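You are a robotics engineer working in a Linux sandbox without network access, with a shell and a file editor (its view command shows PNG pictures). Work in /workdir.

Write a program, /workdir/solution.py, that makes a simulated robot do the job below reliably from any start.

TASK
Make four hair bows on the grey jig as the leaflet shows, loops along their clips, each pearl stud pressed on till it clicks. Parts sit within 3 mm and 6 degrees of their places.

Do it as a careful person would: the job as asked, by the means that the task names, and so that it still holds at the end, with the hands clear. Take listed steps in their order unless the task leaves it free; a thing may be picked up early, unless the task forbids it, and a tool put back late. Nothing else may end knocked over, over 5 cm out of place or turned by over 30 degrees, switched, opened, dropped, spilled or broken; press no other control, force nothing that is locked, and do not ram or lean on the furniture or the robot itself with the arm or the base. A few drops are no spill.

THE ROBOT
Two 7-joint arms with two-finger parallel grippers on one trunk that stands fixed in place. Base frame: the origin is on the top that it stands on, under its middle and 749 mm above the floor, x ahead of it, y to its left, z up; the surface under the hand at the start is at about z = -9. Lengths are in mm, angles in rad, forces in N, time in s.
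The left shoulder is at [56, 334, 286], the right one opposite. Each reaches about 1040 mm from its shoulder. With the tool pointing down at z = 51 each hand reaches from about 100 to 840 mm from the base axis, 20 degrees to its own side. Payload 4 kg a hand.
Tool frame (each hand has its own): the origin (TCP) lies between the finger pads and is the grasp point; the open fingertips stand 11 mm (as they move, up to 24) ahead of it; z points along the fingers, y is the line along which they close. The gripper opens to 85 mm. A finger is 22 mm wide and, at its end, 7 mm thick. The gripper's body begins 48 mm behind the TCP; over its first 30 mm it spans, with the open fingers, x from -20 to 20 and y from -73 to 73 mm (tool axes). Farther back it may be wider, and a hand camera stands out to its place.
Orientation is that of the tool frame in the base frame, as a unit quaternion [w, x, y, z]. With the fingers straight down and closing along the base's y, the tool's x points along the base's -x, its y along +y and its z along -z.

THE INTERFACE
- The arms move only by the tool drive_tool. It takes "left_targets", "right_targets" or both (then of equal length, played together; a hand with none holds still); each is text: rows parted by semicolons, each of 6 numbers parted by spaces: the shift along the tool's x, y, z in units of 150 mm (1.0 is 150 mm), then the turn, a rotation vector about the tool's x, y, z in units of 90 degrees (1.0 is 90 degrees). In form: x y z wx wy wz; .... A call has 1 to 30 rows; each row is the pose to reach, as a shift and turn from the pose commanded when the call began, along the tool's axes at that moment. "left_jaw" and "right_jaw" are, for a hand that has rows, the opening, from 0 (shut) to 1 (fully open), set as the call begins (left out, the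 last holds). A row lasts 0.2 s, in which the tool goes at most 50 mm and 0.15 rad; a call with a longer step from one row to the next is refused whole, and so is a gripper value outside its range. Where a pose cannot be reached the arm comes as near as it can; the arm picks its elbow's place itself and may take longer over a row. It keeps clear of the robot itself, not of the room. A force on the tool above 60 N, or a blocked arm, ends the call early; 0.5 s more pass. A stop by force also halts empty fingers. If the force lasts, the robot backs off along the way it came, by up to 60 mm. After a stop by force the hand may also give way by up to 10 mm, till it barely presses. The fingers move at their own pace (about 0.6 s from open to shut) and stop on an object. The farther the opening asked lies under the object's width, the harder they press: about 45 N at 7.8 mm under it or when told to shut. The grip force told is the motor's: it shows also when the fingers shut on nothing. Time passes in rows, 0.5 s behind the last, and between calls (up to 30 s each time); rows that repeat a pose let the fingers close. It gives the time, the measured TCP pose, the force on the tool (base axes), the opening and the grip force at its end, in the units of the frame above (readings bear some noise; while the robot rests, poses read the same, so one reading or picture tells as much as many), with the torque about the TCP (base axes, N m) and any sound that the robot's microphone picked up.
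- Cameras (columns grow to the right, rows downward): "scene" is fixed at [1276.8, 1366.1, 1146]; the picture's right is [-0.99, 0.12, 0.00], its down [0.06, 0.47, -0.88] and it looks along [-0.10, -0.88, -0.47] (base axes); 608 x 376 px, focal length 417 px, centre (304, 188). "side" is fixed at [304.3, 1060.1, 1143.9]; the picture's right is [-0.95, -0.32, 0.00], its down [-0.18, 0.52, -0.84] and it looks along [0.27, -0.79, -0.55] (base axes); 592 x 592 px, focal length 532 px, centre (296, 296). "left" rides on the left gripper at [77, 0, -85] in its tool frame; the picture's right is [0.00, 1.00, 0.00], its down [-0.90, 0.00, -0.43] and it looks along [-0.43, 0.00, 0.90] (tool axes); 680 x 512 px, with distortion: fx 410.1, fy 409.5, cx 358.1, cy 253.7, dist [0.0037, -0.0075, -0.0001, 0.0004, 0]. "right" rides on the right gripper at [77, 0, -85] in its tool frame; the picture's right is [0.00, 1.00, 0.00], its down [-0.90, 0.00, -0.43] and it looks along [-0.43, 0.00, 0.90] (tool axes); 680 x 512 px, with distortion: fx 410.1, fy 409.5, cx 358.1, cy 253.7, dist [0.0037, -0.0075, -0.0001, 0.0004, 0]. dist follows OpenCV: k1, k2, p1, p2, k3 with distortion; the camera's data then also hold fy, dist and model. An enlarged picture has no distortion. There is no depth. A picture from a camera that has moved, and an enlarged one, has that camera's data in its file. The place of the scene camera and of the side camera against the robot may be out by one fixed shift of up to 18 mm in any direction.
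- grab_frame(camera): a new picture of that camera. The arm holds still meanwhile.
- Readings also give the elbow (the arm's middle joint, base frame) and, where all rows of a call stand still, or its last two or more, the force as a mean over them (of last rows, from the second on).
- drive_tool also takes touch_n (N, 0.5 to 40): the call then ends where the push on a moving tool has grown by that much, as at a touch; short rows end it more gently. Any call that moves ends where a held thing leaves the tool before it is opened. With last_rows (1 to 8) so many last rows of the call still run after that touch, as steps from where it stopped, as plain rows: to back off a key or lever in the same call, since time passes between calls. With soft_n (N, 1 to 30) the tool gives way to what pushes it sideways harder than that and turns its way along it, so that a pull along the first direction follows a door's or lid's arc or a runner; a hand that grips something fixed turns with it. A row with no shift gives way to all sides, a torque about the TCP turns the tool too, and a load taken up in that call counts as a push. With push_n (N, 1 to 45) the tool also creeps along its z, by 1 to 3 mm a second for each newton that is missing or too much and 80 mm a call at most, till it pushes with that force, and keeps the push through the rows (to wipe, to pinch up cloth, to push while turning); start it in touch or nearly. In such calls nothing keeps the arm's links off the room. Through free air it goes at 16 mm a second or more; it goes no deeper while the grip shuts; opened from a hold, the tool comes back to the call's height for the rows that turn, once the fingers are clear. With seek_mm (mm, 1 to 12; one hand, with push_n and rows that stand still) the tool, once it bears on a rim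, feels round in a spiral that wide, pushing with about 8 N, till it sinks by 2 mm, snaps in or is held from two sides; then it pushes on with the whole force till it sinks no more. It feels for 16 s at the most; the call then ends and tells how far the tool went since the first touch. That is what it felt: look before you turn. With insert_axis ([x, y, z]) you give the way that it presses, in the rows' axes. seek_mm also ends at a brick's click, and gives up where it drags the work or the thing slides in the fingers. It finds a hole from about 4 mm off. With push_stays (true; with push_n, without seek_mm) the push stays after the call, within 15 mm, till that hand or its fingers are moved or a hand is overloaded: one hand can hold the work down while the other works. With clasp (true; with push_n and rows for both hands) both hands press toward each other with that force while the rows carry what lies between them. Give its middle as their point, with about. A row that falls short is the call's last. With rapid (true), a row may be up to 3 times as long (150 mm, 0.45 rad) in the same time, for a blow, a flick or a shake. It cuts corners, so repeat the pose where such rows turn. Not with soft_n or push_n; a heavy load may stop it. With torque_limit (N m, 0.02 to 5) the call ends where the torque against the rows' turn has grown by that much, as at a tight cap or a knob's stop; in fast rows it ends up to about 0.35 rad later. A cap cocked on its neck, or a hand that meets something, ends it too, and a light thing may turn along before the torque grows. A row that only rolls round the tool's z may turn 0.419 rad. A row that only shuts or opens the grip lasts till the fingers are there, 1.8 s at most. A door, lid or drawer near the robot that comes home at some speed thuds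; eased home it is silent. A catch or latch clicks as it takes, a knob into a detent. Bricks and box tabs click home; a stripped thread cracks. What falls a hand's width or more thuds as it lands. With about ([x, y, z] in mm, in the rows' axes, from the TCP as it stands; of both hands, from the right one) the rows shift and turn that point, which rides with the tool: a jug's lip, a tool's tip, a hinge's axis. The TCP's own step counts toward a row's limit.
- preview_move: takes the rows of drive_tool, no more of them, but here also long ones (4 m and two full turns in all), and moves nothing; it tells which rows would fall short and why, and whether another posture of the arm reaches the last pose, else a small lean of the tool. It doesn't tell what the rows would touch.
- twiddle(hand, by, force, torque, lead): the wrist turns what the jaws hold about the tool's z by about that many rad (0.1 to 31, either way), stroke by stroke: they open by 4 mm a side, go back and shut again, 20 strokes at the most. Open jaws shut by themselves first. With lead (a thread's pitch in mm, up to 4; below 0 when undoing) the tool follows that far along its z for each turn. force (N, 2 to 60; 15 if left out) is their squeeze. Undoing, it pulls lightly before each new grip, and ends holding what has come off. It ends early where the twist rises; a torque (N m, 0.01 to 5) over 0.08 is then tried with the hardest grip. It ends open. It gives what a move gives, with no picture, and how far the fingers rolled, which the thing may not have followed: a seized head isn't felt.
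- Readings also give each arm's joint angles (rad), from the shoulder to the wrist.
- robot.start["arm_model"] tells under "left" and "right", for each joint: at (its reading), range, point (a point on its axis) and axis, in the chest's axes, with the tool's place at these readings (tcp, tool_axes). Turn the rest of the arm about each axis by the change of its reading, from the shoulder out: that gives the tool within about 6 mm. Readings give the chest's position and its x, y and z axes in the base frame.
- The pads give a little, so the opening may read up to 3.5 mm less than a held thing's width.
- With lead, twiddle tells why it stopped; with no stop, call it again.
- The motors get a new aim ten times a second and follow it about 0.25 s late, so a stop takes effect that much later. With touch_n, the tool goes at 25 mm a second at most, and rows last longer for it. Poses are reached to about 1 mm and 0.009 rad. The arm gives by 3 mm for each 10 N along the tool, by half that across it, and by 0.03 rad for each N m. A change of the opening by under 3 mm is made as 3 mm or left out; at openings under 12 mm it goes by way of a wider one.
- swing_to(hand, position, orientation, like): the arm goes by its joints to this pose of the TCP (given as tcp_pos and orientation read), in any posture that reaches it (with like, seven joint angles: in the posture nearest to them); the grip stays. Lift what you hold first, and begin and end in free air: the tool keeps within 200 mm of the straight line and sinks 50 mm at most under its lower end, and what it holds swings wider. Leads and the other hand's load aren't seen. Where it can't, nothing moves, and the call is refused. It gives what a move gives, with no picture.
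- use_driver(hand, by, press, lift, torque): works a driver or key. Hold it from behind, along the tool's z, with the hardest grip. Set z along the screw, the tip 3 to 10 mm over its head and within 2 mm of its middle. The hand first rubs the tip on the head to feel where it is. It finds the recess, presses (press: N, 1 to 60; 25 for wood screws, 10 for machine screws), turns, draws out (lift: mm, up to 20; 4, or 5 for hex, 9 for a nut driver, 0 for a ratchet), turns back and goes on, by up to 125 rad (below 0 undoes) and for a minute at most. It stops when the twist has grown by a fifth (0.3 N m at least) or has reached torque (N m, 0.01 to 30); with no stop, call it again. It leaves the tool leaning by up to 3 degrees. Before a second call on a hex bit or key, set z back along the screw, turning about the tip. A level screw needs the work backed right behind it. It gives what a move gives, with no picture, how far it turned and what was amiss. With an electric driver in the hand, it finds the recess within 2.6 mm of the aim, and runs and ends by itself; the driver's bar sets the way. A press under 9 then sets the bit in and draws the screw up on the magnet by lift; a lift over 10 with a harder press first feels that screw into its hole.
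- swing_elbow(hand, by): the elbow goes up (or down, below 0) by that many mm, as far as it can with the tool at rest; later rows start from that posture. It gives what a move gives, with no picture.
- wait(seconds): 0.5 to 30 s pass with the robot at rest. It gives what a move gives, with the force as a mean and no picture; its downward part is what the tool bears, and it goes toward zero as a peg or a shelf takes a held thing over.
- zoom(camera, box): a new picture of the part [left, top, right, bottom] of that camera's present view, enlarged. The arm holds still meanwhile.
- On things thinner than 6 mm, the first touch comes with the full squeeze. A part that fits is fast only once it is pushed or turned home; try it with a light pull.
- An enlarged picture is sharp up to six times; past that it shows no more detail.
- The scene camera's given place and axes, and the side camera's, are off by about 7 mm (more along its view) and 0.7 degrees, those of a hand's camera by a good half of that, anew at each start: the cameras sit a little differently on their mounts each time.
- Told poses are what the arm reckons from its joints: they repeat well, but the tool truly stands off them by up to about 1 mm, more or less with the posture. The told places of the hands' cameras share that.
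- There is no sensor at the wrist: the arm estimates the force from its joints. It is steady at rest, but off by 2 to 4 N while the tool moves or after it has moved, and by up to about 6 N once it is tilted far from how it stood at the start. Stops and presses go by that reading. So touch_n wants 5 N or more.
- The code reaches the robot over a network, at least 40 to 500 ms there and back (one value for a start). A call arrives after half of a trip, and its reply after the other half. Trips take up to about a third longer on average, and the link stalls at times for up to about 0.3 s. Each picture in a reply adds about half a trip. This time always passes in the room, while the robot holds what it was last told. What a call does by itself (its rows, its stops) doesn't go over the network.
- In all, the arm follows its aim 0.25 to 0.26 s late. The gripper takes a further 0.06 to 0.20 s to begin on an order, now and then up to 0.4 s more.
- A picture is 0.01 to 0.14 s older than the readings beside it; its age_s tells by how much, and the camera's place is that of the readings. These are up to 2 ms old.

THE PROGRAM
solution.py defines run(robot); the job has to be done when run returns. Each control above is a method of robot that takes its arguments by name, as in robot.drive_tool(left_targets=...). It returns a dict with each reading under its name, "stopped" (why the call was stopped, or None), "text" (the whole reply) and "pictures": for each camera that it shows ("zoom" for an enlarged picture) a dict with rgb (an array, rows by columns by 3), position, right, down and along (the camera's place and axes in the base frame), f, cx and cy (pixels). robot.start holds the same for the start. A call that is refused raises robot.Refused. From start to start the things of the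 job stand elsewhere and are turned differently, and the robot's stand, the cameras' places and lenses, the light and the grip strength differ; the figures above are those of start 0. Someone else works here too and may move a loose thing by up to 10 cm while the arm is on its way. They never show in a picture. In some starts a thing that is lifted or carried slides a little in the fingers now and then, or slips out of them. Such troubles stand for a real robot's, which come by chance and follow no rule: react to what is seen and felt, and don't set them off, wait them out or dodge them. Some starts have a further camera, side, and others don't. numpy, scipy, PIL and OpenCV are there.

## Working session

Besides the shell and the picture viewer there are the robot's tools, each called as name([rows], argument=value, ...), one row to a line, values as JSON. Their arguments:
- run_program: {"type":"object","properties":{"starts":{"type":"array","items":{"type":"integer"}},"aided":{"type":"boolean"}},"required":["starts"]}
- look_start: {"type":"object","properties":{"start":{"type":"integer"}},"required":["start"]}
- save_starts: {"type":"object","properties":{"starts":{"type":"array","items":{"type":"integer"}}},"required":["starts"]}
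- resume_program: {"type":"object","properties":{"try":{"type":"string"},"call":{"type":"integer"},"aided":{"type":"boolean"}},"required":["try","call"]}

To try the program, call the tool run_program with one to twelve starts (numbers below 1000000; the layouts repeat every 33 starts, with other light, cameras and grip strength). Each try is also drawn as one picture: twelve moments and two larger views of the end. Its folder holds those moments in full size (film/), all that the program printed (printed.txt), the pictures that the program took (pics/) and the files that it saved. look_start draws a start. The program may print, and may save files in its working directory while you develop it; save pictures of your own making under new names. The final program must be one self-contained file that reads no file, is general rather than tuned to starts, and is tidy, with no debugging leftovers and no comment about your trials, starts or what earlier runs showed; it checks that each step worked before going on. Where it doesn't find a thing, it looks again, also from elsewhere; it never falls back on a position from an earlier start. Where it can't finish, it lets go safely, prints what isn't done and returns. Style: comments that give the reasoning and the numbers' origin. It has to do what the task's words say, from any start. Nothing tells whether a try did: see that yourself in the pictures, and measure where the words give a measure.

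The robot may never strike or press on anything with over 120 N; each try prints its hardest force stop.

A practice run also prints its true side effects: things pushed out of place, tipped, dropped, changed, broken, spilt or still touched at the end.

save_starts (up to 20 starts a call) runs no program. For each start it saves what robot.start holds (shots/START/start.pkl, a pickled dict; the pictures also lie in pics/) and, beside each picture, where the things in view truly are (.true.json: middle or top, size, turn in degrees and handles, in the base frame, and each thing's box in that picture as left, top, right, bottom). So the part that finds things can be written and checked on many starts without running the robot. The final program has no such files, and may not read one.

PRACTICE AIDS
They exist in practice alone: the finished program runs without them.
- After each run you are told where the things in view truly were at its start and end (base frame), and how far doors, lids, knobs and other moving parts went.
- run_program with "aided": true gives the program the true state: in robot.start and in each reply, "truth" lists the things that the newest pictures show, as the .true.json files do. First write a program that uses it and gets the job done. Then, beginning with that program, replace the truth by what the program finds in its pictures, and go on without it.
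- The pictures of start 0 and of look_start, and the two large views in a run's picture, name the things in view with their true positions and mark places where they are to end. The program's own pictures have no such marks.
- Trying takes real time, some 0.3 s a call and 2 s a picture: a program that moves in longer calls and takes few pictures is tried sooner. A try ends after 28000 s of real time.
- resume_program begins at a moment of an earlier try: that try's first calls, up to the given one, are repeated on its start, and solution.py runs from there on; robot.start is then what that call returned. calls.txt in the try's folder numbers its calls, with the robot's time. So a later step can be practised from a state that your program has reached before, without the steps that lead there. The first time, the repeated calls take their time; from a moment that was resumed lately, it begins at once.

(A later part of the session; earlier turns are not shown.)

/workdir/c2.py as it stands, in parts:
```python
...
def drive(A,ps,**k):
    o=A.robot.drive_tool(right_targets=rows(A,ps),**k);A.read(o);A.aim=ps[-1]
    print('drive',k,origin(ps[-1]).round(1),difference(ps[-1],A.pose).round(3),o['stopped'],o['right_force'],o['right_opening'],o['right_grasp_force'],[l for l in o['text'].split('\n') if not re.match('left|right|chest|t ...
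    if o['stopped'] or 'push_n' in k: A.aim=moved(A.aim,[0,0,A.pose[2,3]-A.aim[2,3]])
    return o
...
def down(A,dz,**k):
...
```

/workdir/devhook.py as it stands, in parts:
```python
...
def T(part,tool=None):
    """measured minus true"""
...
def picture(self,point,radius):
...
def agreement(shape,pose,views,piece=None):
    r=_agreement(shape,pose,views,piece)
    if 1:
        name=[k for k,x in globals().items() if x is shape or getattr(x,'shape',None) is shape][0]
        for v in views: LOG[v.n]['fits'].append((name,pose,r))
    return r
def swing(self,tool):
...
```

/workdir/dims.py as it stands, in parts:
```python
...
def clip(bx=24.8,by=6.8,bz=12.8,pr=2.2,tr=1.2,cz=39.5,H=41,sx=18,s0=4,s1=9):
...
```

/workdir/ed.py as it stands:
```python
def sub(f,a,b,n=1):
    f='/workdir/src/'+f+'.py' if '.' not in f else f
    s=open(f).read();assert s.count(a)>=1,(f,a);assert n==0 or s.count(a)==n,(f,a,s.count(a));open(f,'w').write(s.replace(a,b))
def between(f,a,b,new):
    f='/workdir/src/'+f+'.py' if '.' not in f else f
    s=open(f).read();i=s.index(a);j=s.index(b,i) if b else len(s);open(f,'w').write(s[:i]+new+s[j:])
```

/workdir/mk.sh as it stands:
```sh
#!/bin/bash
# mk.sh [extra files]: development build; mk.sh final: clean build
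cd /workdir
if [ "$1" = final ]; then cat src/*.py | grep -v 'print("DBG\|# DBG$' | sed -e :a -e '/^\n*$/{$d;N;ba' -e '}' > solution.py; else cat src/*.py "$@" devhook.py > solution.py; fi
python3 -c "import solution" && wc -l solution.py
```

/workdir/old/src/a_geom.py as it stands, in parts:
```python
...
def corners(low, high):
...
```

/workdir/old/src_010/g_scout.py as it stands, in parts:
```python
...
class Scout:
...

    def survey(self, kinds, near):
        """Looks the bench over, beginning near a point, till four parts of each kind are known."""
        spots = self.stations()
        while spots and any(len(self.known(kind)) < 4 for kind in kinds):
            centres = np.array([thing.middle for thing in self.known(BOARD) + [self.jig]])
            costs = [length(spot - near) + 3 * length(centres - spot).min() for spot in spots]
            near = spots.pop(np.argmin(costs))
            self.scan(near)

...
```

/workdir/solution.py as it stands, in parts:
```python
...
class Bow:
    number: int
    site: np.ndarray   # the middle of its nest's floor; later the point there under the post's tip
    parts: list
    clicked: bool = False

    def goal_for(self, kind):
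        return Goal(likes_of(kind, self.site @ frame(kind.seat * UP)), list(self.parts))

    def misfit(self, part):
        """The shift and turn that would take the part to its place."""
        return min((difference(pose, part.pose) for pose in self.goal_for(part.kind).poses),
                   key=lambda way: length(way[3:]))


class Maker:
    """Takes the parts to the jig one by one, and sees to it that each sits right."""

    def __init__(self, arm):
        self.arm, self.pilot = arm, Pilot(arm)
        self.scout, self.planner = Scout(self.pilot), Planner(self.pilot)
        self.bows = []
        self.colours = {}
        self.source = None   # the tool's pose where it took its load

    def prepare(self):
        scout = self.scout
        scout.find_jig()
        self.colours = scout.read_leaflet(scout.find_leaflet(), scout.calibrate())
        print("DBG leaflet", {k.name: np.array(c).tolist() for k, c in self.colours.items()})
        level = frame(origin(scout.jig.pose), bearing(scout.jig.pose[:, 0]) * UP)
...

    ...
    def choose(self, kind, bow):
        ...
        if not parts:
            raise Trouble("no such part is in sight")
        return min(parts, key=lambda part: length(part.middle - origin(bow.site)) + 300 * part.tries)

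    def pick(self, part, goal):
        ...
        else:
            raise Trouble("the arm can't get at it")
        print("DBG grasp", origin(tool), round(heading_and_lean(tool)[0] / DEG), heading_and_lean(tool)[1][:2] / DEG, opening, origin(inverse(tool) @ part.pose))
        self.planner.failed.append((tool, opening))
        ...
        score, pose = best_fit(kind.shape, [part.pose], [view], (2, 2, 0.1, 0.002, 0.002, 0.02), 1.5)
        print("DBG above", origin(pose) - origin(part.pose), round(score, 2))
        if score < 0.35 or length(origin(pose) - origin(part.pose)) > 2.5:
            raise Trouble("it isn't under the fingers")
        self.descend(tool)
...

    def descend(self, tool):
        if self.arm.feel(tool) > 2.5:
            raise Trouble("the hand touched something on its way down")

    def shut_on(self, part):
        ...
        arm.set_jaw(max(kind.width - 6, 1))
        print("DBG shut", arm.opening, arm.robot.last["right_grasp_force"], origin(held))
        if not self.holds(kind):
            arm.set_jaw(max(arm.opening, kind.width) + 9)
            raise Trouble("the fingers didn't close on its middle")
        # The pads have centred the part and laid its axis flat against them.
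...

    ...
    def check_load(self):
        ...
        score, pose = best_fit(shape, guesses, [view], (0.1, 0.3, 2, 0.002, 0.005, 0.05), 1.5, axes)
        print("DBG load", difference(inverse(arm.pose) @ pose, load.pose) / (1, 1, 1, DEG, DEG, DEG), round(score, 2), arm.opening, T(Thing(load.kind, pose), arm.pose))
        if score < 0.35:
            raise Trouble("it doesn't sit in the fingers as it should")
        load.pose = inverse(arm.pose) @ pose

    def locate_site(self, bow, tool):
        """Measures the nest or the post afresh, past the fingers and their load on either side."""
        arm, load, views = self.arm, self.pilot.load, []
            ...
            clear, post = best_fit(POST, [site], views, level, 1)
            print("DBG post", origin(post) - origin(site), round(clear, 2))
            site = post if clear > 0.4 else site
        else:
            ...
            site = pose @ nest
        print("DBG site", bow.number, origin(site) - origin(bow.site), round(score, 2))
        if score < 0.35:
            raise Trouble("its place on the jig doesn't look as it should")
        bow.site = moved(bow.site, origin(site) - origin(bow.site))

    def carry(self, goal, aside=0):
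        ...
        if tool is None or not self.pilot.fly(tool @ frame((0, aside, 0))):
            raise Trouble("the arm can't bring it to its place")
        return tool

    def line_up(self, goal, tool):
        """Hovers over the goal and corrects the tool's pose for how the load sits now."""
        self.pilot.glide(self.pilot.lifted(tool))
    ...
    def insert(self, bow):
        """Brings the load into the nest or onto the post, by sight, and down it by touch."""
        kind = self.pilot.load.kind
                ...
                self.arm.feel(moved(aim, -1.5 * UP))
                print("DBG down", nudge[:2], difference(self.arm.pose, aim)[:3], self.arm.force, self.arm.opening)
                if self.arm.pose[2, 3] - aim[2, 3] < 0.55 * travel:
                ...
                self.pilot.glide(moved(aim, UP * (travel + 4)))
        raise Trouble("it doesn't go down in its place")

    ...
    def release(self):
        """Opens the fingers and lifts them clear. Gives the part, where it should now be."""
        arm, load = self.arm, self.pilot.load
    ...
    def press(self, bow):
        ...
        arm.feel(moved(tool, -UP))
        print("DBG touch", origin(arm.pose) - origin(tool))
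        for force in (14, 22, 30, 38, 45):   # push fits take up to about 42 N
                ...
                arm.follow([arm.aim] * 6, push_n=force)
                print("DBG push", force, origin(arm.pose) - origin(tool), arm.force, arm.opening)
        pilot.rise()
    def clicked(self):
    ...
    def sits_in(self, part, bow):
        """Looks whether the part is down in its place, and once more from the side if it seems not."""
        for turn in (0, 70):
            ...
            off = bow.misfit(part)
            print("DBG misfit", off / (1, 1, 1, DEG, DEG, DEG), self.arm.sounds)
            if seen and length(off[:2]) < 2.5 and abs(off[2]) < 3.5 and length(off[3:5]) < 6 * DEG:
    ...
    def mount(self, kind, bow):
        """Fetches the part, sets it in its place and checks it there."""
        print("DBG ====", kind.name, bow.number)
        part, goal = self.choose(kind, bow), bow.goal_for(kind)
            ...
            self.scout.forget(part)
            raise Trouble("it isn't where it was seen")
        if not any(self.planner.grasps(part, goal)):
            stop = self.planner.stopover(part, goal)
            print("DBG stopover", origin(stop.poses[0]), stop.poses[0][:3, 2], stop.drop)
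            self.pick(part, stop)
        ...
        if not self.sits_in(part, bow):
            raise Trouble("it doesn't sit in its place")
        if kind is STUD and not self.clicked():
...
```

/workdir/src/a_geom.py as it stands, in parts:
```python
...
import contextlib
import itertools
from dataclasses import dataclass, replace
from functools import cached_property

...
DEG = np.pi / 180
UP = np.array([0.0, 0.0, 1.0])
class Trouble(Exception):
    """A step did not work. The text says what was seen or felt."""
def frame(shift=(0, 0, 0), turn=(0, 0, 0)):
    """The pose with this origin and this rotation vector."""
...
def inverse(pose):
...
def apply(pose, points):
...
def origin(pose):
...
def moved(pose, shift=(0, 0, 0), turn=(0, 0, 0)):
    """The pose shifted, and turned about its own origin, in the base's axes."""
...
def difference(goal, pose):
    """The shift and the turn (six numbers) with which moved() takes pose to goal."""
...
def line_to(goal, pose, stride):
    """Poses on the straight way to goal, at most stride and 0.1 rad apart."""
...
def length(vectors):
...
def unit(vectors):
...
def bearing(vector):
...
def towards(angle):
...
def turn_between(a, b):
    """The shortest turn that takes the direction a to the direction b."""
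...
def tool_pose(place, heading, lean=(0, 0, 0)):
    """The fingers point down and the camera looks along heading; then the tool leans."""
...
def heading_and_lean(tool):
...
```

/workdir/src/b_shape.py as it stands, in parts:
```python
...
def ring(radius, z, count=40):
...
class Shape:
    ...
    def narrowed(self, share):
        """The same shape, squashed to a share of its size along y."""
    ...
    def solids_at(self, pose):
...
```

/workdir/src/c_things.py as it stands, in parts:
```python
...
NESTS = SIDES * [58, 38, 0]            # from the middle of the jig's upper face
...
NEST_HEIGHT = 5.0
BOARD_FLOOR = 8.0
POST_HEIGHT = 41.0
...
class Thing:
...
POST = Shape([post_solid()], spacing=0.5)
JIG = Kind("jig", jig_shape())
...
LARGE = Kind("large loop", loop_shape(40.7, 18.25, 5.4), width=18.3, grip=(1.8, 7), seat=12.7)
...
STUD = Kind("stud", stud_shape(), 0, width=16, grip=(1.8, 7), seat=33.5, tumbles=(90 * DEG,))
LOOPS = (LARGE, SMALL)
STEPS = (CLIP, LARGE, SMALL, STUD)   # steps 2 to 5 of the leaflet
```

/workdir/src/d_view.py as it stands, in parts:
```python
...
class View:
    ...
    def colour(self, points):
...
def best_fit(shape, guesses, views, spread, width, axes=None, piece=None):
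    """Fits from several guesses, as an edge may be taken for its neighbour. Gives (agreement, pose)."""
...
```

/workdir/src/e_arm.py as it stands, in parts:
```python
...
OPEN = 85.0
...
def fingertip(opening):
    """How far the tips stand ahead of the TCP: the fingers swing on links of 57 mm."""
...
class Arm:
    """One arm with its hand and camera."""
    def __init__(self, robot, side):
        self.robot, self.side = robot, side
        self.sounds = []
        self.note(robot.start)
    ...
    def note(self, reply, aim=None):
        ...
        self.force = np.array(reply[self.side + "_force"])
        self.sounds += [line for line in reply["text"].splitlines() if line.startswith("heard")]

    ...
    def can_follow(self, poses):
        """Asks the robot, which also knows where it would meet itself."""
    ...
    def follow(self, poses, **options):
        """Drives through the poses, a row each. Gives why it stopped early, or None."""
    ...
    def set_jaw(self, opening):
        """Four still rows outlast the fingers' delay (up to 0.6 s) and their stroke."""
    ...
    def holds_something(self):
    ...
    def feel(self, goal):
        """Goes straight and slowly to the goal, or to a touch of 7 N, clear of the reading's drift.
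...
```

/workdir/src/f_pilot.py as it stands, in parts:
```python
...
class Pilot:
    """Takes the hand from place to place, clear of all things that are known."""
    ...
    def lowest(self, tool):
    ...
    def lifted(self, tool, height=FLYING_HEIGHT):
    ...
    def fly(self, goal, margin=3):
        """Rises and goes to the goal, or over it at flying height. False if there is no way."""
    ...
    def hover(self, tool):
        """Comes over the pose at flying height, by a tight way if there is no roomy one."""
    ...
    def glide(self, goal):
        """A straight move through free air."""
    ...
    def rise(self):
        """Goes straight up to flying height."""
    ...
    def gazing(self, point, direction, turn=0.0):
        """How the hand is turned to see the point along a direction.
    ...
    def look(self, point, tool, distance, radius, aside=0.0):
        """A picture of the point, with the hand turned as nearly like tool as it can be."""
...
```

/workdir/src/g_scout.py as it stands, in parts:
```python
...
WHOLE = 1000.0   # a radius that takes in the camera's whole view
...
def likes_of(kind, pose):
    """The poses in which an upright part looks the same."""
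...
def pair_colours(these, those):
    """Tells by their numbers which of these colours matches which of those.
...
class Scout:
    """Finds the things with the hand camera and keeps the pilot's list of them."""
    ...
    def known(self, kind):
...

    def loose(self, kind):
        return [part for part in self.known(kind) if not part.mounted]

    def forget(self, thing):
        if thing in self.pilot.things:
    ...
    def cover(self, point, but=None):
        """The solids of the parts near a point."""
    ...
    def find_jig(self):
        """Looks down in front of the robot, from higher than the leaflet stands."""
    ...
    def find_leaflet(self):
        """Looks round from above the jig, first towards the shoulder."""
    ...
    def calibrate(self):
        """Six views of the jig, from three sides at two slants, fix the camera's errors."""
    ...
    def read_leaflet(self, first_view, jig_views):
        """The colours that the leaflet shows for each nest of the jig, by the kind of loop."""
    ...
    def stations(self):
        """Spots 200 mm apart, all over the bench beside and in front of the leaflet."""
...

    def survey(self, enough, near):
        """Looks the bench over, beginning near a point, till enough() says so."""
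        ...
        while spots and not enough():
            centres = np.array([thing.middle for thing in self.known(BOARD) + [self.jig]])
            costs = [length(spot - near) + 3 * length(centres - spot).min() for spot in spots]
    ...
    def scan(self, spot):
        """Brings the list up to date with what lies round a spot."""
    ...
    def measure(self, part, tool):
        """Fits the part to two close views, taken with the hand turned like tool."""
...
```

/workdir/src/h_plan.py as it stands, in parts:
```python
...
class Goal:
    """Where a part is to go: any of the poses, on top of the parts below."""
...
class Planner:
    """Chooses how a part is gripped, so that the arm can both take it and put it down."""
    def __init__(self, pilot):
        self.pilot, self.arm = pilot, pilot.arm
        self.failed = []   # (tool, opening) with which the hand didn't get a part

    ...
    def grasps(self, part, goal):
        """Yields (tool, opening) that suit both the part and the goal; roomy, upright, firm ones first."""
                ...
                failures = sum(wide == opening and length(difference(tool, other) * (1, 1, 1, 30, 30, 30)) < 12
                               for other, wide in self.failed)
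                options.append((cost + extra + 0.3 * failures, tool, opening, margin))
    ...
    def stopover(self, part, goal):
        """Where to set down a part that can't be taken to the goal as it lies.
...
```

```bash
cd /workdir && cat > src/i_maker.py <<'E'
# ----------------------------------------------------------------------------
# Taking parts and setting them down
# ----------------------------------------------------------------------------

class Hand:
    """Takes one part at a time, and knows how it sits in the fingers."""

    def __init__(self, scout, planner):
        self.scout, self.planner = scout, planner
        self.pilot, self.arm = scout.pilot, scout.arm
        self.source = None   # the tool's pose where it took its load

    def reach_for(self, part, goal):
        """Brings the open fingers down round the part, after a last look that it is still there."""
        arm, pilot, shape = self.arm, self.pilot, part.kind.shape
        for tool, opening in itertools.islice(self.planner.grasps(part, goal), 40):
            if pilot.hover(tool) and arm.can_follow([tool]):
                break
        else:
            raise Trouble("the arm can't get at it")
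        print("DBG grasp", origin(tool), round(heading_and_lean(tool)[0] / DEG), heading_and_lean(tool)[1][:2] / DEG, opening, origin(inverse(tool) @ part.pose))
        self.planner.used.append((tool, opening))
        arm.set_jaw(opening)
        self.descend(pilot.lifted(tool, apply(part.pose, shape.corners)[:, 2].max() + 6 - pilot.table))
        view = arm.picture(part.middle, shape.radius + 8)
        view.cover += self.scout.cover(part.middle, but=part)
        score, pose = best_fit(shape, [part.pose], [view], (2, 2, 0.1, 0.002, 0.002, 0.02), 1.5)
        print("DBG above", origin(pose) - origin(part.pose), round(score, 2))
        if score < 0.35 or length(origin(pose) - origin(part.pose)) > 2.5:
            raise Trouble("it isn't under the fingers")
        self.descend(tool)

    def descend(self, tool):
        if self.arm.feel(tool) > 2.5:
            raise Trouble("the hand touched something on its way down")

    def pick(self, part, goal):
        arm, width = self.arm, part.kind.width
        self.reach_for(part, goal)
        held = inverse(arm.pose) @ part.pose
        arm.set_jaw(width - 4)
        print("DBG shut", arm.opening, arm.robot.last["right_grasp_force"], origin(held))
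        if not arm.holds_something() or arm.opening > width + 3:
            arm.set_jaw(max(arm.opening, width) + 9)
            raise Trouble("the fingers didn't close on its middle")
        # The pads have centred the part and laid its axis flat against them.
        held = moved(held, turn=turn_between(held[:3, 2], unit(held[:3, 2] * (1, 0, 1))))
        held[1, 3] = 0
        self.scout.forget(part)
        self.pilot.load, self.source = replace(part, pose=held), arm.aim

    def check_load(self):
        """Measures how the part sits in the fingers now, as it may have slid down."""
        arm, load = self.arm, self.pilot.load
        if not arm.holds_something():
            raise Trouble("it has slipped out of the fingers")
        shape = load.kind.shape
        if load.kind in LOOPS:   # they are soft
            shape = shape.narrowed(min(1, arm.opening / load.kind.width))
        view = arm.picture(apply(arm.pose, load.middle), shape.radius + 12)
        guess, axes = arm.pose @ load.pose, tool_pose(UP, bearing(arm.pose[:, 1]) - 90 * DEG)[:3, :3]
        guesses = [moved(guess, -slide * UP) for slide in (0, -2, 2, 4, 7)]
        score, pose = best_fit(shape, guesses, [view], (0.1, 0.3, 2, 0.002, 0.005, 0.05), 1.5, axes)
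        print("DBG load", difference(inverse(arm.pose) @ pose, load.pose) / (1, 1, 1, DEG, DEG, DEG), round(score, 2), arm.opening, T(Thing(load.kind, pose), arm.pose))
        if score < 0.35:
            raise Trouble("it doesn't sit in the fingers as it should")
        load.pose = inverse(arm.pose) @ pose

    def setting(self, goal):
        """The tool's pose that would set the load at the goal."""
        tool = self.planner.setting(self.pilot.load, self.pilot.load.pose, goal)
        if tool is None:
            raise Trouble("there is no room for the hand at its place")
        return tool

    def line_up(self, goal, tool):
        """Hovers over the goal and corrects the tool's pose for how the load sits now."""
        if not self.pilot.hover(tool):
            raise Trouble("the arm can't bring it to its place")
        self.check_load()
        tools = [pose @ inverse(self.pilot.load.pose) for pose in goal.poses]
        return min(tools, key=lambda other: length(difference(other, tool)[3:]))

    def set_down(self, goal):
        self.arm.feel(moved(self.line_up(goal, self.setting(goal)), -UP))
        self.release()

    def put_back(self):
        """Lowers the load where it came from, till it touches, and lets go."""
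        if not self.pilot.hover(self.source):
            self.source = moved(self.arm.aim, UP * (self.pilot.table - self.pilot.lowest(self.arm.aim)))
        self.arm.feel(moved(self.source, -UP))
        self.release()

    def release(self):
        """Opens the fingers and lifts them clear. Gives the part, where it should now be."""
        arm, load = self.arm, self.pilot.load
        part = replace(load, pose=arm.pose @ load.pose)
        arm.set_jaw(max(arm.opening, load.kind.width) + 9)
        self.pilot.load = None
        self.pilot.things.append(part)
        self.pilot.rise()
        return part


# ----------------------------------------------------------------------------
# Making the bows
# ----------------------------------------------------------------------------

SETBACKS = 14   # after so many with one part, its bow is given up


@dataclass(eq=False)
class Bow:
    number: int
    site: np.ndarray   # the middle of its nest's floor; later the point there under the post's tip
    parts: list
    setbacks: int = 0
    clicked: bool = False

    @property
    def step(self):
        """The number of the part that is next; a stud counts as on only once it has clicked."""
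        return min(len(self.parts), len(STEPS) - (not self.clicked))

    def goal_for(self, kind):
        return Goal(likes_of(kind, self.site @ frame(kind.seat * UP)), list(self.parts))

    def misfit(self, part):
        """The shift and turn that would take the part to its place."""
        return min((difference(pose, part.pose) for pose in self.goal_for(part.kind).poses),
                   key=lambda way: length(way[3:]))

    def bears(self, part):
        """Whether the part is in its place. Till it is pressed, a stud wobbles 2 mm higher."""
        off, slack = self.misfit(part), 1.6 if part.kind is STUD and not self.clicked else 1
        return length(off[:2]) < 2.5 and abs(off[2]) < 3 * slack and length(off[3:5]) < 6 * DEG * slack


class Maker:
    """Takes the parts to the jig one by one, and sees to it that each sits right."""

    def __init__(self, arm):
        self.arm, self.pilot = arm, Pilot(arm)
        self.scout, self.planner = Scout(self.pilot), Planner(self.pilot)
        self.hand = Hand(self.scout, self.planner)
        self.bows = []
        self.colours = {}

    def prepare(self):
        scout = self.scout
        scout.find_jig()
        self.colours = scout.read_leaflet(scout.find_leaflet(), scout.calibrate())
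        print("DBG leaflet", {k.name: np.array(c).tolist() for k, c in self.colours.items()})
        level = frame(origin(scout.jig.pose), bearing(scout.jig.pose[:, 0]) * UP)
        self.bows = [Bow(number, level @ frame(nest), []) for number, nest in enumerate(NESTS)]
        scout.survey(STEPS, scout.jig.middle)

    def choose(self, kind, bow):
        """The nearest loose part that may go on the bow: any clip or stud, but the loop of its colour."""
        self.scout.survey([kind], origin(self.arm.pose))
        parts = self.scout.known(kind)
        if parts and kind in LOOPS:
            pairs = pair_colours([part.colour for part in parts], self.colours[kind])
            parts = [parts[k] for k, number in pairs.items() if number == bow.number]
        parts = [part for part in parts if not part.mounted]
        if not parts:
            raise Trouble("no such part is in sight")
        return min(parts, key=lambda part: length(part.middle - origin(bow.site)) + 150 * part.tries)

    def locate_site(self, bow, tool):
        """Measures the nest or the post afresh, past the fingers and their load on either side."""
        arm, load, views = self.arm, self.pilot.load, []
        for aside in (36, -36):
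            if self.pilot.fly(tool @ frame((0, aside, 0))):
                views.append(arm.picture(origin(bow.site) + UP * (25 if bow.parts else 0), 42))
                views[-1].cover += load.kind.shape.solids_at(arm.pose @ load.pose)
        level = (3, 3, 0.01, 1e-4, 1e-4, 1e-4)   # its height is known better than these views tell it
        if bow.parts:
            top = bow.parts[-1]
            guesses = [moved(top.pose, shift) for shift in np.r_[[(0, 0, 0)], ring(1.5, 0, 4)]]
            score, pose = best_fit(top.kind.shape, guesses, views, (*level[:5], 0.1), 1.5, piece=0)
            site = moved(bow.site, (origin(pose) - origin(bow.site)) * (1, 1, 0))
            for view in views:
                view.cover += self.scout.cover(origin(site), but=bow.parts[0])
            clear, post = best_fit(POST, [site], views, level, 1)
            print("DBG post", origin(post) - origin(site), round(clear, 2))
            site = post if clear > 0.4 else site
        else:
            for view in views:
                view.cover += self.scout.cover(origin(bow.site))
            nest = frame(NESTS[bow.number])
            score, pose = best_fit(JIG.shape, [bow.site @ inverse(nest)], views, level, 1.5)
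            site = pose @ nest
        print("DBG site", bow.number, origin(site) - origin(bow.site), round(score, 2))
        if score < 0.35:
            raise Trouble("its place on the jig doesn't look as it should")
        bow.site = moved(bow.site, origin(site) - origin(bow.site))

    def insert(self, bow):
        """Brings the load into the nest or onto the post, by sight, and down it by touch."""
        kind = self.pilot.load.kind
        travel = (POST_HEIGHT if bow.parts else NEST_HEIGHT) - kind.seat
        # The play is 0.5 mm a side, and the post's tapered tip adds 1 mm.
        # If the part lands on a rim, it is lifted and tried about that far to each side.
        nudges = ring(1.5 if bow.parts else 1.0, 0, 6)
        for some in (nudges[:0], nudges[::3], nudges[[1, 4, 2, 5]]):
            tool = self.hand.setting(bow.goal_for(kind))
            self.locate_site(bow, tool)
            tool = self.hand.line_up(bow.goal_for(kind), tool)
            for nudge in np.r_[[(0, 0, 0)], some]:
                aim = moved(tool, apply(frame(turn=UP * (bearing(tool[:, 1]) + 90 * DEG)), nudge))
                self.pilot.glide(moved(aim, UP * (travel + 4)))
                self.arm.feel(moved(aim, -1.5 * UP))
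                print("DBG down", nudge[:2], difference(self.arm.pose, aim)[:3], self.arm.force, self.arm.opening)
                if self.arm.pose[2, 3] - aim[2, 3] < 0.55 * travel:
                    return
                self.pilot.glide(moved(aim, UP * (travel + 4)))
        raise Trouble("it doesn't go down in its place")

    def inspect(self, part, bow):
        """Looks whether the part is down in its place, and once more from the side if it seems not."""
        for turn in (0, 70):
            seen = self.scout.measure(part, self.pilot.gazing(part.middle, -UP, turn * DEG))
            print("DBG misfit", bow.misfit(part) / (1, 1, 1, DEG, DEG, DEG))
            if seen and bow.bears(part):
                off = bow.misfit(part)   # what it rests on tells its height and tilt better
                part.pose = moved(part.pose, off[2] * UP, off[3:] * (1, 1, 0))
                return True
        return False

    def mount(self, kind, bow):
        """Fetches the part, sets it in its place and checks it there."""
        print("DBG ====", kind.name, bow.number)
        part, goal = self.choose(kind, bow), bow.goal_for(kind)
        part.tries += 1
        tool, opening = next(self.planner.grasps(part, goal), (self.pilot.gazing(part.middle, -UP), 25))
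        self.arm.set_jaw(opening)
        if not self.scout.measure(part, tool):
            self.scout.forget(part)
            raise Trouble("it isn't where it was seen")
        if not bow.bears(part):
            if not any(self.planner.grasps(part, goal)):
                stop = self.planner.stopover(part, goal)
                print("DBG stopover", origin(stop.poses[0]), stop.poses[0][:3, 2], stop.drop)
                self.hand.pick(part, stop)
                self.hand.set_down(stop)
                return
            self.hand.pick(part, goal)
            self.arm.clicks = 0
            self.insert(bow)
            part = self.hand.release()
            bow.clicked = kind is STUD and self.arm.clicks > 0
        if not self.inspect(part, bow):
            raise Trouble("it doesn't sit in its place")
        part.mounted, bow.setbacks = True, 0
        bow.parts.append(part)
        self.straighten(bow)

    def most_askew(self, bow):
        """Measures how the bow's loops are turned. Gives the worst one, and the turn that it lacks."""
        middle, loops = bow.parts[1].middle, bow.parts[1:3]
        view = self.pilot.look(middle, self.pilot.gazing(middle, -UP), 190, LARGE.shape.radius + 8)
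        fingers = view.cover
        for loop in loops[::-1]:
            view.cover = fingers + self.scout.cover(middle, but=loop)
            guesses = [moved(loop.pose, turn=turn * DEG * UP) for turn in range(0, 180, 10)]
            score, loop.pose = best_fit(loop.kind.shape, guesses, [view], (1, 1, 0.01, 1e-4, 1e-4, 0.1), 2)
            print("DBG yaw", loop.kind.name, np.round([bow.misfit(loop)[5] / DEG, score], 2), T(loop))
            if score < 0.35:
                raise Trouble(f"the {loop.kind.name} can't be made out on the post")
        return max(((loop, bow.misfit(loop)[5]) for loop in loops), key=lambda entry: abs(entry[1]))

    def straighten(self, bow):
        """A loop turns freely on the post. It is turned back if it is off by half of what is allowed."""
        for _ in range(5) if len(bow.parts) > 1 and not bow.clicked else ():
            loop, turn = self.most_askew(bow)
            if abs(turn) < 3 * DEG:
                return
            self.hand.reach_for(loop, bow.goal_for(loop.kind))
            self.arm.set_jaw(loop.kind.width - 2)
            self.pilot.glide(moved(self.arm.aim, turn=turn * UP))
            self.arm.set_jaw(loop.kind.width + 9)
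            self.pilot.rise()

    def press(self, bow):
        """Presses on the pearl with the shut fingertips, 5 N harder each time, till the click is heard."""
        arm, pilot = self.arm, self.pilot
        height = STUD.seat + STUD.shape.corners[:, 2].max() + fingertip(0)
        tool = pilot.gazing(origin(bow.site) + height * UP, -UP)
        arm.set_jaw(0)
        if not pilot.hover(tool):
            raise Trouble("the hand can't come over it")
        arm.clicks, idle, shift = 0, arm.force[2], np.zeros(3)
        if arm.feel(moved(tool, -UP)) > 7:
            raise Trouble("it stands too high to be on the post")
        print("DBG touch", origin(arm.pose) - origin(tool))
        # Push fits take up to about 42 N, and the arm stops itself at 60.
        while not arm.clicks and arm.force[2] - idle < 48 and shift[2] > -22:
            # The arm gives 1.5 mm for 5 N. It gives sideways too, which would tip the clip.
            step = (origin(tool) - origin(arm.pose)) * (1, 1, 0) - 1.5 * UP
            shift = 0 * shift - 22 * 0 if arm.follow([moved(arm.aim, step)] * 2) else shift + step
            print("DBG push", shift, origin(arm.pose) - origin(tool), arm.force, arm.opening)
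        arm.follow(line_to(moved(arm.aim, -shift), arm.aim, 3))
        bow.clicked = arm.clicks > 0
        pilot.rise()
        if not bow.clicked:
            raise Trouble("it doesn't click")
        if not self.inspect(bow.parts[-1], bow):
            raise Trouble("it has clicked, but the bow doesn't sit right")

    def free_hand(self):
        """Puts back what the hand still holds, lifts it clear and opens it."""
        if self.pilot.load and self.arm.holds_something():
            self.hand.put_back()
        self.pilot.load = None
        self.pilot.rise()
        self.arm.set_jaw(OPEN)

    def recover(self, bow):
        """Frees the hand, and looks at how things lie wherever something went wrong."""
        spots = []
        for _ in range(3):
            spots.append(np.r_[origin(self.arm.pose)[:2], self.pilot.table + BOARD_FLOOR])
            self.arm.picture(spots[-1], WHOLE)   # DBG
            with self.noting("Freeing the hand"):
                self.free_hand()
                break
        for spot in spots:
            self.scout.scan(spot)
        if bow.parts and not bow.clicked and bow.setbacks > 1 and not self.inspect(bow.parts[-1], bow):
            bow.parts.pop().mounted = False

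    @contextlib.contextmanager
    def noting(self, what):
        try:
            yield
        except (Trouble, self.arm.robot.Refused) as trouble:
            print(f"{what}: {trouble}")

    def work(self):
        """Does each step of the leaflet on all four bows before the next."""
        while bows := [bow for bow in self.bows if bow.step < len(STEPS) and bow.setbacks < SETBACKS]:
            # A bow that keeps failing waits for the others, which may clear the way for it.
            bow = min(bows, key=lambda bow: (bow.step, bow.setbacks // 4, -len(bow.parts), -bow.setbacks))
            bow.setbacks += 1
            with self.noting(f"The {STEPS[bow.step].name} for bow {bow.number + 1}"):
                if len(bow.parts) < len(STEPS):
                    self.mount(STEPS[bow.step], bow)
                else:
                    self.press(bow)
                continue
            with self.noting("Looking things over"):
                self.recover(bow)


def run(robot):
    left, right = Arm(robot, "left"), Arm(robot, "right")
    left.swing(tool_pose(left.shoulder + 400 * towards(60 * DEG) + 80 * UP, -120 * DEG))
    maker = Maker(right)
    maker.pilot.glide(moved(right.pose, UP * (400 - right.pose[2, 3])))
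    right.swing(tool_pose(origin(right.pose), bearing(right.shoulder - origin(right.pose))))
    maker.prepare()
    maker.work()
    maker.free_hand()
    maker.pilot.look(maker.scout.jig.middle, maker.pilot.gazing(maker.scout.jig.middle, -UP), 300, 135)
    print([(len(bow.parts), bow.clicked) for bow in maker.bows])
E
python3 - <<'E'
from ed import *
sub('i_maker','''            shift = 0 * shift - 22 * 0 if arm.follow([moved(arm.aim, step)] * 2) else shift + step
''','''            shift += step
            if arm.follow([moved(arm.aim, step)] * 2):
                break
''')
sub('e_arm','self.sounds = []','self.clicks = 0')
sub('e_arm','''        self.sounds += [line for line in reply["text"].splitlines() if line.startswith("heard")]''','''        self.clicks += len(re.findall(r"^heard.*(snap|click)", reply["text"], re.MULTILINE))''')
sub('a_geom','import itertools\n','import itertools\nimport re\n')
between('g_scout','    def survey(self, enough, near):','            centres =','''    def survey(self, kinds, near):
        """Looks the bench over, beginning near a point, till four parts of each kind are known."""
        spots = self.stations()
        while spots and any(len(self.known(kind)) < len(NESTS) for kind in kinds):
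''')
between('g_scout','    def loose(self, kind):','    def forget(','')
sub('h_plan','''self.failed = []   # (tool, opening) with which the hand didn't get a part''','''self.used = []   # (tool, opening) of grips so far: if a part still lies there, its grip failed''')
sub('h_plan','in self.failed)','in self.used)')
sub('devhook.py','''if x is shape or getattr(x,'shape',None) is shape][0]''','''if x is shape or getattr(x,'shape',None) is shape];name=name[0] if name else 'LARGE' if shape.radius>36 else 'SMALL\'''')
E
./mk.sh; grep -n "sounds" src/*
```

```text
1716 solution.py
```

run_program(starts=[2,4,6,11,12,33], aided=true)

```text
start 2: the program ran to its end; ended at 3148 s after 2584 calls; force stops 0; side effects: none; picture: runs/014_start2/film.png
truly, at the start (base frame, mm): bow jig middle [452.0, -28.0, 6.0], turned 139.0 degrees; bow clip middle [579.0, -285.0, 16.0], turned -104.0 degrees; large ribbon loop middle [687.0, -136.0, 9.0], turned 132.0 degrees; small ribbon loop middle [404.0, 262.0, 0.0], turned -135.0 degrees; bow clip middle [685.0, -258.0, 24.0], turned -108.0 degrees; large ribbon loop middle [728.0, -95.0, 9.0], turned 134.0 degrees; small ribbon loop middle [239.0, 86.0, 8.0], turned 137.0 degrees; bow clip middle [822.0, -190.0, 24.0], turned -135.0 degrees; large ribbon loop middle [605.0, -219.0, 9.0], turned 136.0 degrees; small ribbon loop middle [291.0, 110.0, 8.0], turned 131.0 degrees; bow clip middle [733.0, -186.0, 24.0], turned -132.0 degrees; large ribbon loop middle [646.0, -177.0, 9.0], turned 138.0 degrees; small ribbon loop middle [290.0, 307.0, 8.0], turned 132.0 degrees; pearl stud middle [171.0, 135.0, 11.0], turned -139.0 degrees; pearl stud middle [256.0, 229.0, 11.0], turned -93.0 degrees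; pearl stud middle [381.0, 181.0, 11.0], turned 132.0 degrees
truly, at the end (base frame, mm): bow jig middle [452.0, -28.0, 6.0], turned 139.0 degrees; bow clip middle [384.0, -18.0, 32.0], turned -40.0 degrees; large ribbon loop middle [521.0, -37.0, 29.0], turned 139.0 degrees; small ribbon loop middle [521.0, -37.0, 39.0], turned 137.0 degrees; bow clip middle [521.0, -37.0, 32.0], turned -41.0 degrees; large ribbon loop middle [433.0, 39.0, 29.0], turned 138.0 degrees; small ribbon loop middle [239.0, 86.0, 8.0], turned 137.0 degrees; bow clip middle [472.0, -95.0, 32.0], turned -41.0 degrees; large ribbon loop middle [472.0, -95.0, 29.0], turned 139.0 degrees; small ribbon loop middle [472.0, -95.0, 39.0], turned -41.0 degrees; bow clip middle [433.0, 39.0, 32.0], turned -41.0 degrees; large ribbon loop middle [384.0, -18.0, 29.0], turned 139.0 degrees; small ribbon loop middle [290.0, 307.0, 8.0], turned 132.0 degrees; pearl stud middle [171.0, 135.0, 11.0], turned -139.0 degrees; pearl stud middle [255.0, 229.0, 11.0], turned -94.0 degrees; pearl stud middle [472.0, -95.0, 52.0], turned -96.0 degrees
The clip for bow 3: stopped in row 2 (right hand): the held thing left the tool; the commanded pose
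The clip for bow 3: stopped in row 8 (right hand): the held thing left the tool; the commanded pose
The clip for bow 3: stopped in row 4 (right hand): the held thing left the tool; the commanded pose
The large loop for bow 2: it has slipped out of the fingers
[(2, False), (0, False), (4, True), (4, True)]

start 4: the program ran to its end; ended at 2370 s after 2008 calls; force stops 0; side effects: none; picture: runs/014_start4/film.png
truly, at the start (base frame, mm): bow jig middle [449.0, -86.0, 8.0], turned 141.0 degrees; bow clip middle [583.0, -278.0, 26.0], turned 72.0 degrees; large ribbon loop middle [672.0, -192.0, 11.0], turned 138.0 degrees; small ribbon loop middle [217.0, 191.0, 10.0], turned 67.0 degrees; bow clip middle [726.0, -311.0, 26.0], turned 142.0 degrees; large ribbon loop middle [709.0, -147.0, 11.0], turned 140.0 degrees; small ribbon loop middle [227.0, 21.0, 10.0], turned 143.0 degrees; bow clip middle [590.0, -155.0, 18.0], turned -130.0 degrees; large ribbon loop middle [616.0, -414.0, 3.0], turned -70.0 degrees; small ribbon loop middle [344.0, 140.0, 10.0], turned -31.0 degrees; bow clip middle [820.0, -167.0, 18.0], turned 139.0 degrees; large ribbon loop middle [635.0, -237.0, 11.0], turned 144.0 degrees; small ribbon loop middle [275.0, 170.0, 10.0], turned -124.0 degrees; pearl stud middle [287.0, 123.0, 13.0], turned 19.0 degrees; pearl stud middle [412.0, 189.0, 5.0], turned 160.0 degrees; pearl stud middle [315.0, 100.0, 13.0], turned -5.0 degrees
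truly, at the end (base frame, mm): bow jig middle [449.0, -86.0, 8.0], turned 141.0 degrees; bow clip middle [428.0, -20.0, 34.0], turned 141.0 degrees; large ribbon loop middle [518.0, -92.0, 31.0], turned 142.0 degrees; small ribbon loop middle [517.0, -93.0, 41.0], turned -39.0 degrees; bow clip middle [518.0, -93.0, 34.0], turned 141.0 degrees; large ribbon loop middle [428.0, -19.0, 31.0], turned 141.0 degrees; small ribbon loop middle [428.0, -19.0, 41.0], turned -41.0 degrees; bow clip middle [380.0, -78.0, 34.0], turned -39.0 degrees; large ribbon loop middle [470.0, -152.0, 31.0], turned -39.0 degrees; small ribbon loop middle [470.0, -152.0, 41.0], turned 141.0 degrees; bow clip middle [470.0, -152.0, 34.0], turned -39.0 degrees; large ribbon loop middle [379.0, -79.0, 31.0], turned 142.0 degrees; small ribbon loop middle [380.0, -78.0, 41.0], turned 142.0 degrees; pearl stud middle [470.0, -152.0, 54.0], turned -66.0 degrees; pearl stud middle [428.0, -20.0, 54.0], turned 8.0 degrees; pearl stud middle [518.0, -93.0, 54.0], turned 120.0 degrees
The small loop for bow 4: no such part is in sight
The small loop for bow 4: no such part is in sight
The small loop for bow 4: no such part is in sight
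[(4, True), (4, True), (4, True), (4, True)]

start 6: the program crashed; ended at 49 s after 35 calls; force stops 0; side effects: none; picture: runs/014_start6/film.png
truly, at the start (base frame, mm): bow jig middle [426.0, -54.0, 2.0], turned -40.0 degrees; large ribbon loop middle [632.0, -170.0, 5.0], turned 128.0 degrees; small ribbon loop middle [240.0, 230.0, 4.0], turned 108.0 degrees; bow clip middle [666.0, -297.0, 20.0], turned 132.0 degrees; large ribbon loop middle [676.0, -132.0, 5.0], turned 130.0 degrees; small ribbon loop middle [228.0, 113.0, 4.0], turned 133.0 degrees; bow clip middle [726.0, -270.0, 20.0], turned 144.0 degrees; large ribbon loop middle [633.0, -336.0, 5.0], turned -47.0 degrees; small ribbon loop middle [348.0, 258.0, 4.0], turned 114.0 degrees; bow clip middle [772.0, -232.0, 20.0], turned -125.0 degrees; large ribbon loop middle [589.0, -209.0, 5.0], turned 134.0 degrees; small ribbon loop middle [290.0, 251.0, 4.0], turned 137.0 degrees; pearl stud middle [179.0, 173.0, 7.0], turned -72.0 degrees; pearl stud middle [352.0, 343.0, -1.0], turned 102.0 degrees; pearl stud middle [251.0, 296.0, 7.0], turned 75.0 degrees; pearl stud middle [108.0, 178.0, -1.0], turned -20.0 degrees
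truly, at the end (base frame, mm): bow jig middle [426.0, -54.0, 2.0], turned -40.0 degrees; large ribbon loop middle [632.0, -170.0, 5.0], turned 128.0 degrees; small ribbon loop middle [240.0, 230.0, 4.0], turned 108.0 degrees; bow clip middle [666.0, -297.0, 20.0], turned 132.0 degrees; large ribbon loop middle [676.0, -132.0, 5.0], turned 130.0 degrees; small ribbon loop middle [228.0, 113.0, 4.0], turned 133.0 degrees; bow clip middle [726.0, -270.0, 20.0], turned 144.0 degrees; large ribbon loop middle [633.0, -336.0, 5.0], turned -47.0 degrees; small ribbon loop middle [348.0, 258.0, 4.0], turned 114.0 degrees; bow clip middle [772.0, -232.0, 20.0], turned -125.0 degrees; large ribbon loop middle [589.0, -209.0, 5.0], turned 134.0 degrees; small ribbon loop middle [290.0, 251.0, 4.0], turned 137.0 degrees; pearl stud middle [179.0, 173.0, 7.0], turned -72.0 degrees; pearl stud middle [352.0, 343.0, -1.0], turned 102.0 degrees; pearl stud middle [251.0, 296.0, 7.0], turned 75.0 degrees; pearl stud middle [108.0, 178.0, -1.0], turned -20.0 degrees

Traceback (most recent call last):
  File "solution.py", line 1713, in run
    try:_run(r)
        ~~~~^^^
  File "solution.py", line 1653, in run
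    maker.prepare()
    ~~~~~~~~~~~~~^^
  File "solution.py", line 1441, in prepare
    self.colours = scout.read_leaflet(scout.find_leaflet(), scout.calibrate())
                   ~~~~~~~~~~~~~~~~~~^^^^^^^^^^^^^^^^^^^^^^^^^^^^^^^^^^^^^^^^^
  File "solution.py", line 1017, in read_leaflet
    raise Trouble("the dots on the jig aren't those of the leaflet")
<run_path>.Trouble: the dots on the jig aren't those of the leaflet

start 11: the program ran to its end; ended at 3177 s after 2384 calls; force stops 0; side effects: none; picture: runs/014_start11/film.png
truly, at the start (base frame, mm): bow jig middle [435.0, -18.0, 7.0], turned 133.0 degrees; bow clip middle [627.0, -273.0, 25.0], turned 118.0 degrees; large ribbon loop middle [652.0, -135.0, 10.0], turned 136.0 degrees; small ribbon loop middle [269.0, 174.0, 9.0], turned 122.0 degrees; bow clip middle [691.0, -229.0, 25.0], turned -58.0 degrees; large ribbon loop middle [690.0, -91.0, 10.0], turned 138.0 degrees; small ribbon loop middle [248.0, 122.0, 9.0], turned 144.0 degrees; bow clip middle [818.0, -269.0, 3.0], turned -130.0 degrees; large ribbon loop middle [492.0, -455.0, 2.0], turned -43.0 degrees; small ribbon loop middle [354.0, 260.0, 9.0], turned 141.0 degrees; bow clip middle [711.0, -170.0, 25.0], turned -142.0 degrees; large ribbon loop middle [614.0, -178.0, 10.0], turned 142.0 degrees; small ribbon loop middle [319.0, 214.0, 9.0], turned 138.0 degrees; pearl stud middle [242.0, 246.0, 12.0], turned 55.0 degrees; pearl stud middle [204.0, 261.0, 12.0], turned 7.0 degrees; pearl stud middle [232.0, 65.0, 4.0], turned 127.0 degrees
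truly, at the end (base frame, mm): bow jig middle [435.0, -18.0, 7.0], turned 133.0 degrees; bow clip middle [369.0, -1.0, 33.0], turned 133.0 degrees; large ribbon loop middle [503.0, -34.0, 30.0], turned 133.0 degrees; small ribbon loop middle [503.0, -34.0, 40.0], turned 134.0 degrees; bow clip middle [503.0, -34.0, 33.0], turned -47.0 degrees; large ribbon loop middle [424.0, 51.0, 30.0], turned 132.0 degrees; small ribbon loop middle [424.0, 51.0, 40.0], turned 137.0 degrees; bow clip middle [447.0, -86.0, 33.0], turned 133.0 degrees; large ribbon loop middle [447.0, -85.0, 30.0], turned -47.0 degrees; small ribbon loop middle [448.0, -85.0, 40.0], turned -48.0 degrees; bow clip middle [424.0, 51.0, 33.0], turned -47.0 degrees; large ribbon loop middle [369.0, -1.0, 30.0], turned -49.0 degrees; small ribbon loop middle [319.0, 214.0, 9.0], turned 138.0 degrees; pearl stud middle [503.0, -34.0, 53.0], turned 11.0 degrees; pearl stud middle [447.0, -86.0, 53.0], turned -40.0 degrees; pearl stud middle [424.0, 51.0, 53.0], turned 109.0 degrees
The large loop for bow 1: the fingers didn't close on its middle
The large loop for bow 1: the fingers didn't close on its middle
The large loop for bow 1: the fingers didn't close on its middle
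The large loop for bow 1: the fingers didn't close on its middle
[(0, False), (4, True), (4, True), (4, True)]

start 12: the program ran to its end; ended at 1578 s after 1306 calls; force stops 0; side effects: none; picture: runs/014_start12/film.png
truly, at the start (base frame, mm): bow jig middle [417.0, -102.0, 2.0], turned 128.0 degrees; bow clip middle [533.0, -486.0, 12.0], turned -77.0 degrees; large ribbon loop middle [643.0, -259.0, 5.0], turned 127.0 degrees; small ribbon loop middle [422.0, 195.0, -3.0], turned -123.0 degrees; bow clip middle [658.0, -393.0, 20.0], turned 126.0 degrees; large ribbon loop middle [688.0, -222.0, 5.0], turned 129.0 degrees; small ribbon loop middle [223.0, 51.0, 5.0], turned 130.0 degrees; bow clip middle [710.0, -213.0, 20.0], turned -50.0 degrees; large ribbon loop middle [448.0, -450.0, -3.0], turned 44.0 degrees; small ribbon loop middle [337.0, 101.0, 5.0], turned 139.0 degrees; bow clip middle [754.0, -348.0, 20.0], turned 128.0 degrees; large ribbon loop middle [594.0, -330.0, 5.0], turned 116.0 degrees; small ribbon loop middle [302.0, 192.0, 5.0], turned -161.0 degrees; pearl stud middle [380.0, 126.0, 7.0], turned 132.0 degrees; pearl stud middle [369.0, 155.0, 7.0], turned -139.0 degrees; pearl stud middle [148.0, 67.0, -1.0], turned 152.0 degrees
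truly, at the end (base frame, mm): bow jig middle [417.0, -102.0, 2.0], turned 128.0 degrees; bow clip middle [423.0, -171.0, 28.0], turned -52.0 degrees; large ribbon loop middle [483.0, -123.0, 25.0], turned 129.0 degrees; small ribbon loop middle [483.0, -124.0, 36.0], turned 129.0 degrees; bow clip middle [411.0, -33.0, 28.0], turned 128.0 degrees; large ribbon loop middle [411.0, -33.0, 25.0], turned -52.0 degrees; small ribbon loop middle [410.0, -32.0, 36.0], turned 128.0 degrees; bow clip middle [351.0, -80.0, 28.0], turned -52.0 degrees; large ribbon loop middle [423.0, -170.0, 25.0], turned -52.0 degrees; small ribbon loop middle [423.0, -171.0, 36.0], turned -52.0 degrees; bow clip middle [483.0, -123.0, 28.0], turned 128.0 degrees; large ribbon loop middle [352.0, -80.0, 25.0], turned -52.0 degrees; small ribbon loop middle [352.0, -80.0, 36.0], turned -51.0 degrees; pearl stud middle [352.0, -80.0, 50.0], turned 110.0 degrees; pearl stud middle [411.0, -33.0, 49.0], turned -156.0 degrees; pearl stud middle [483.0, -123.0, 49.0], turned 132.0 degrees
The clip for bow 4: stopped in row 9 (right hand): the held thing left the tool; the commanded pose
The large loop for bow 4: stopped in row 11 (right hand): the held thing left the tool; the commande
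The stud for bow 1: the hand can't come over it
The stud for bow 1: the hand can't come over it
[(4, False), (4, True), (4, True), (4, True)]

start 33: the program ran to its end; ended at 5847 s after 5355 calls; force stops 0; side effects: none; picture: runs/014_start33/film.png
truly, at the start (base frame, mm): bow jig middle [446.0, -50.0, 2.0], turned 137.0 degrees; bow clip middle [553.0, -390.0, 12.0], turned -128.0 degrees; large ribbon loop middle [674.0, -163.0, 5.0], turned 147.0 degrees; small ribbon loop middle [260.0, 95.0, 4.0], turned 134.0 degrees; bow clip middle [719.0, -278.0, 20.0], turned 123.0 degrees; large ribbon loop middle [703.0, -112.0, 5.0], turned 149.0 degrees; small ribbon loop middle [222.0, 63.0, 4.0], turned 135.0 degrees; bow clip middle [776.0, -252.0, 20.0], turned -24.0 degrees; large ribbon loop middle [616.0, -263.0, 5.0], turned 151.0 degrees; small ribbon loop middle [354.0, 174.0, 4.0], turned -60.0 degrees; bow clip middle [754.0, -310.0, 20.0], turned -122.0 degrees; large ribbon loop middle [645.0, -213.0, 5.0], turned 153.0 degrees; small ribbon loop middle [306.0, 143.0, 4.0], turned 129.0 degrees; pearl stud middle [245.0, 182.0, 7.0], turned 168.0 degrees; pearl stud middle [350.0, 292.0, -1.0], turned -150.0 degrees; pearl stud middle [268.0, 262.0, 7.0], turned 157.0 degrees
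truly, at the end (base frame, mm): bow jig middle [447.0, -49.0, 2.0], turned 136.0 degrees; bow clip middle [379.0, -36.0, 28.0], turned -44.0 degrees; large ribbon loop middle [516.0, -62.0, 25.0], turned -42.0 degrees; small ribbon loop middle [260.0, 95.0, 4.0], turned 134.0 degrees; bow clip middle [431.0, 18.0, 28.0], turned 136.0 degrees; large ribbon loop middle [432.0, 17.0, 25.0], turned -42.0 degrees; small ribbon loop middle [222.0, 63.0, 4.0], turned 135.0 degrees; bow clip middle [515.0, -62.0, 28.0], turned -44.0 degrees; large ribbon loop middle [464.0, -117.0, 25.0], turned 135.0 degrees; small ribbon loop middle [464.0, -117.0, 35.0], turned 136.0 degrees; bow clip middle [463.0, -117.0, 28.0], turned -44.0 degrees; large ribbon loop middle [379.0, -36.0, 25.0], turned 136.0 degrees; small ribbon loop middle [379.0, -36.0, 35.0], turned -43.0 degrees; pearl stud middle [379.0, -36.0, 49.0], turned 123.0 degrees; pearl stud middle [350.0, 292.0, -1.0], turned -150.0 degrees; pearl stud middle [268.0, 262.0, 7.0], turned 157.0 degrees
The large loop for bow 1: the fingers didn't close on its middle
The large loop for bow 1: the fingers didn't close on its middle
The large loop for bow 2: the fingers didn't close on its middle
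The large loop for bow 2: it has slipped out of the fingers
[(4, True), (1, False), (1, False), (4, True)]
```

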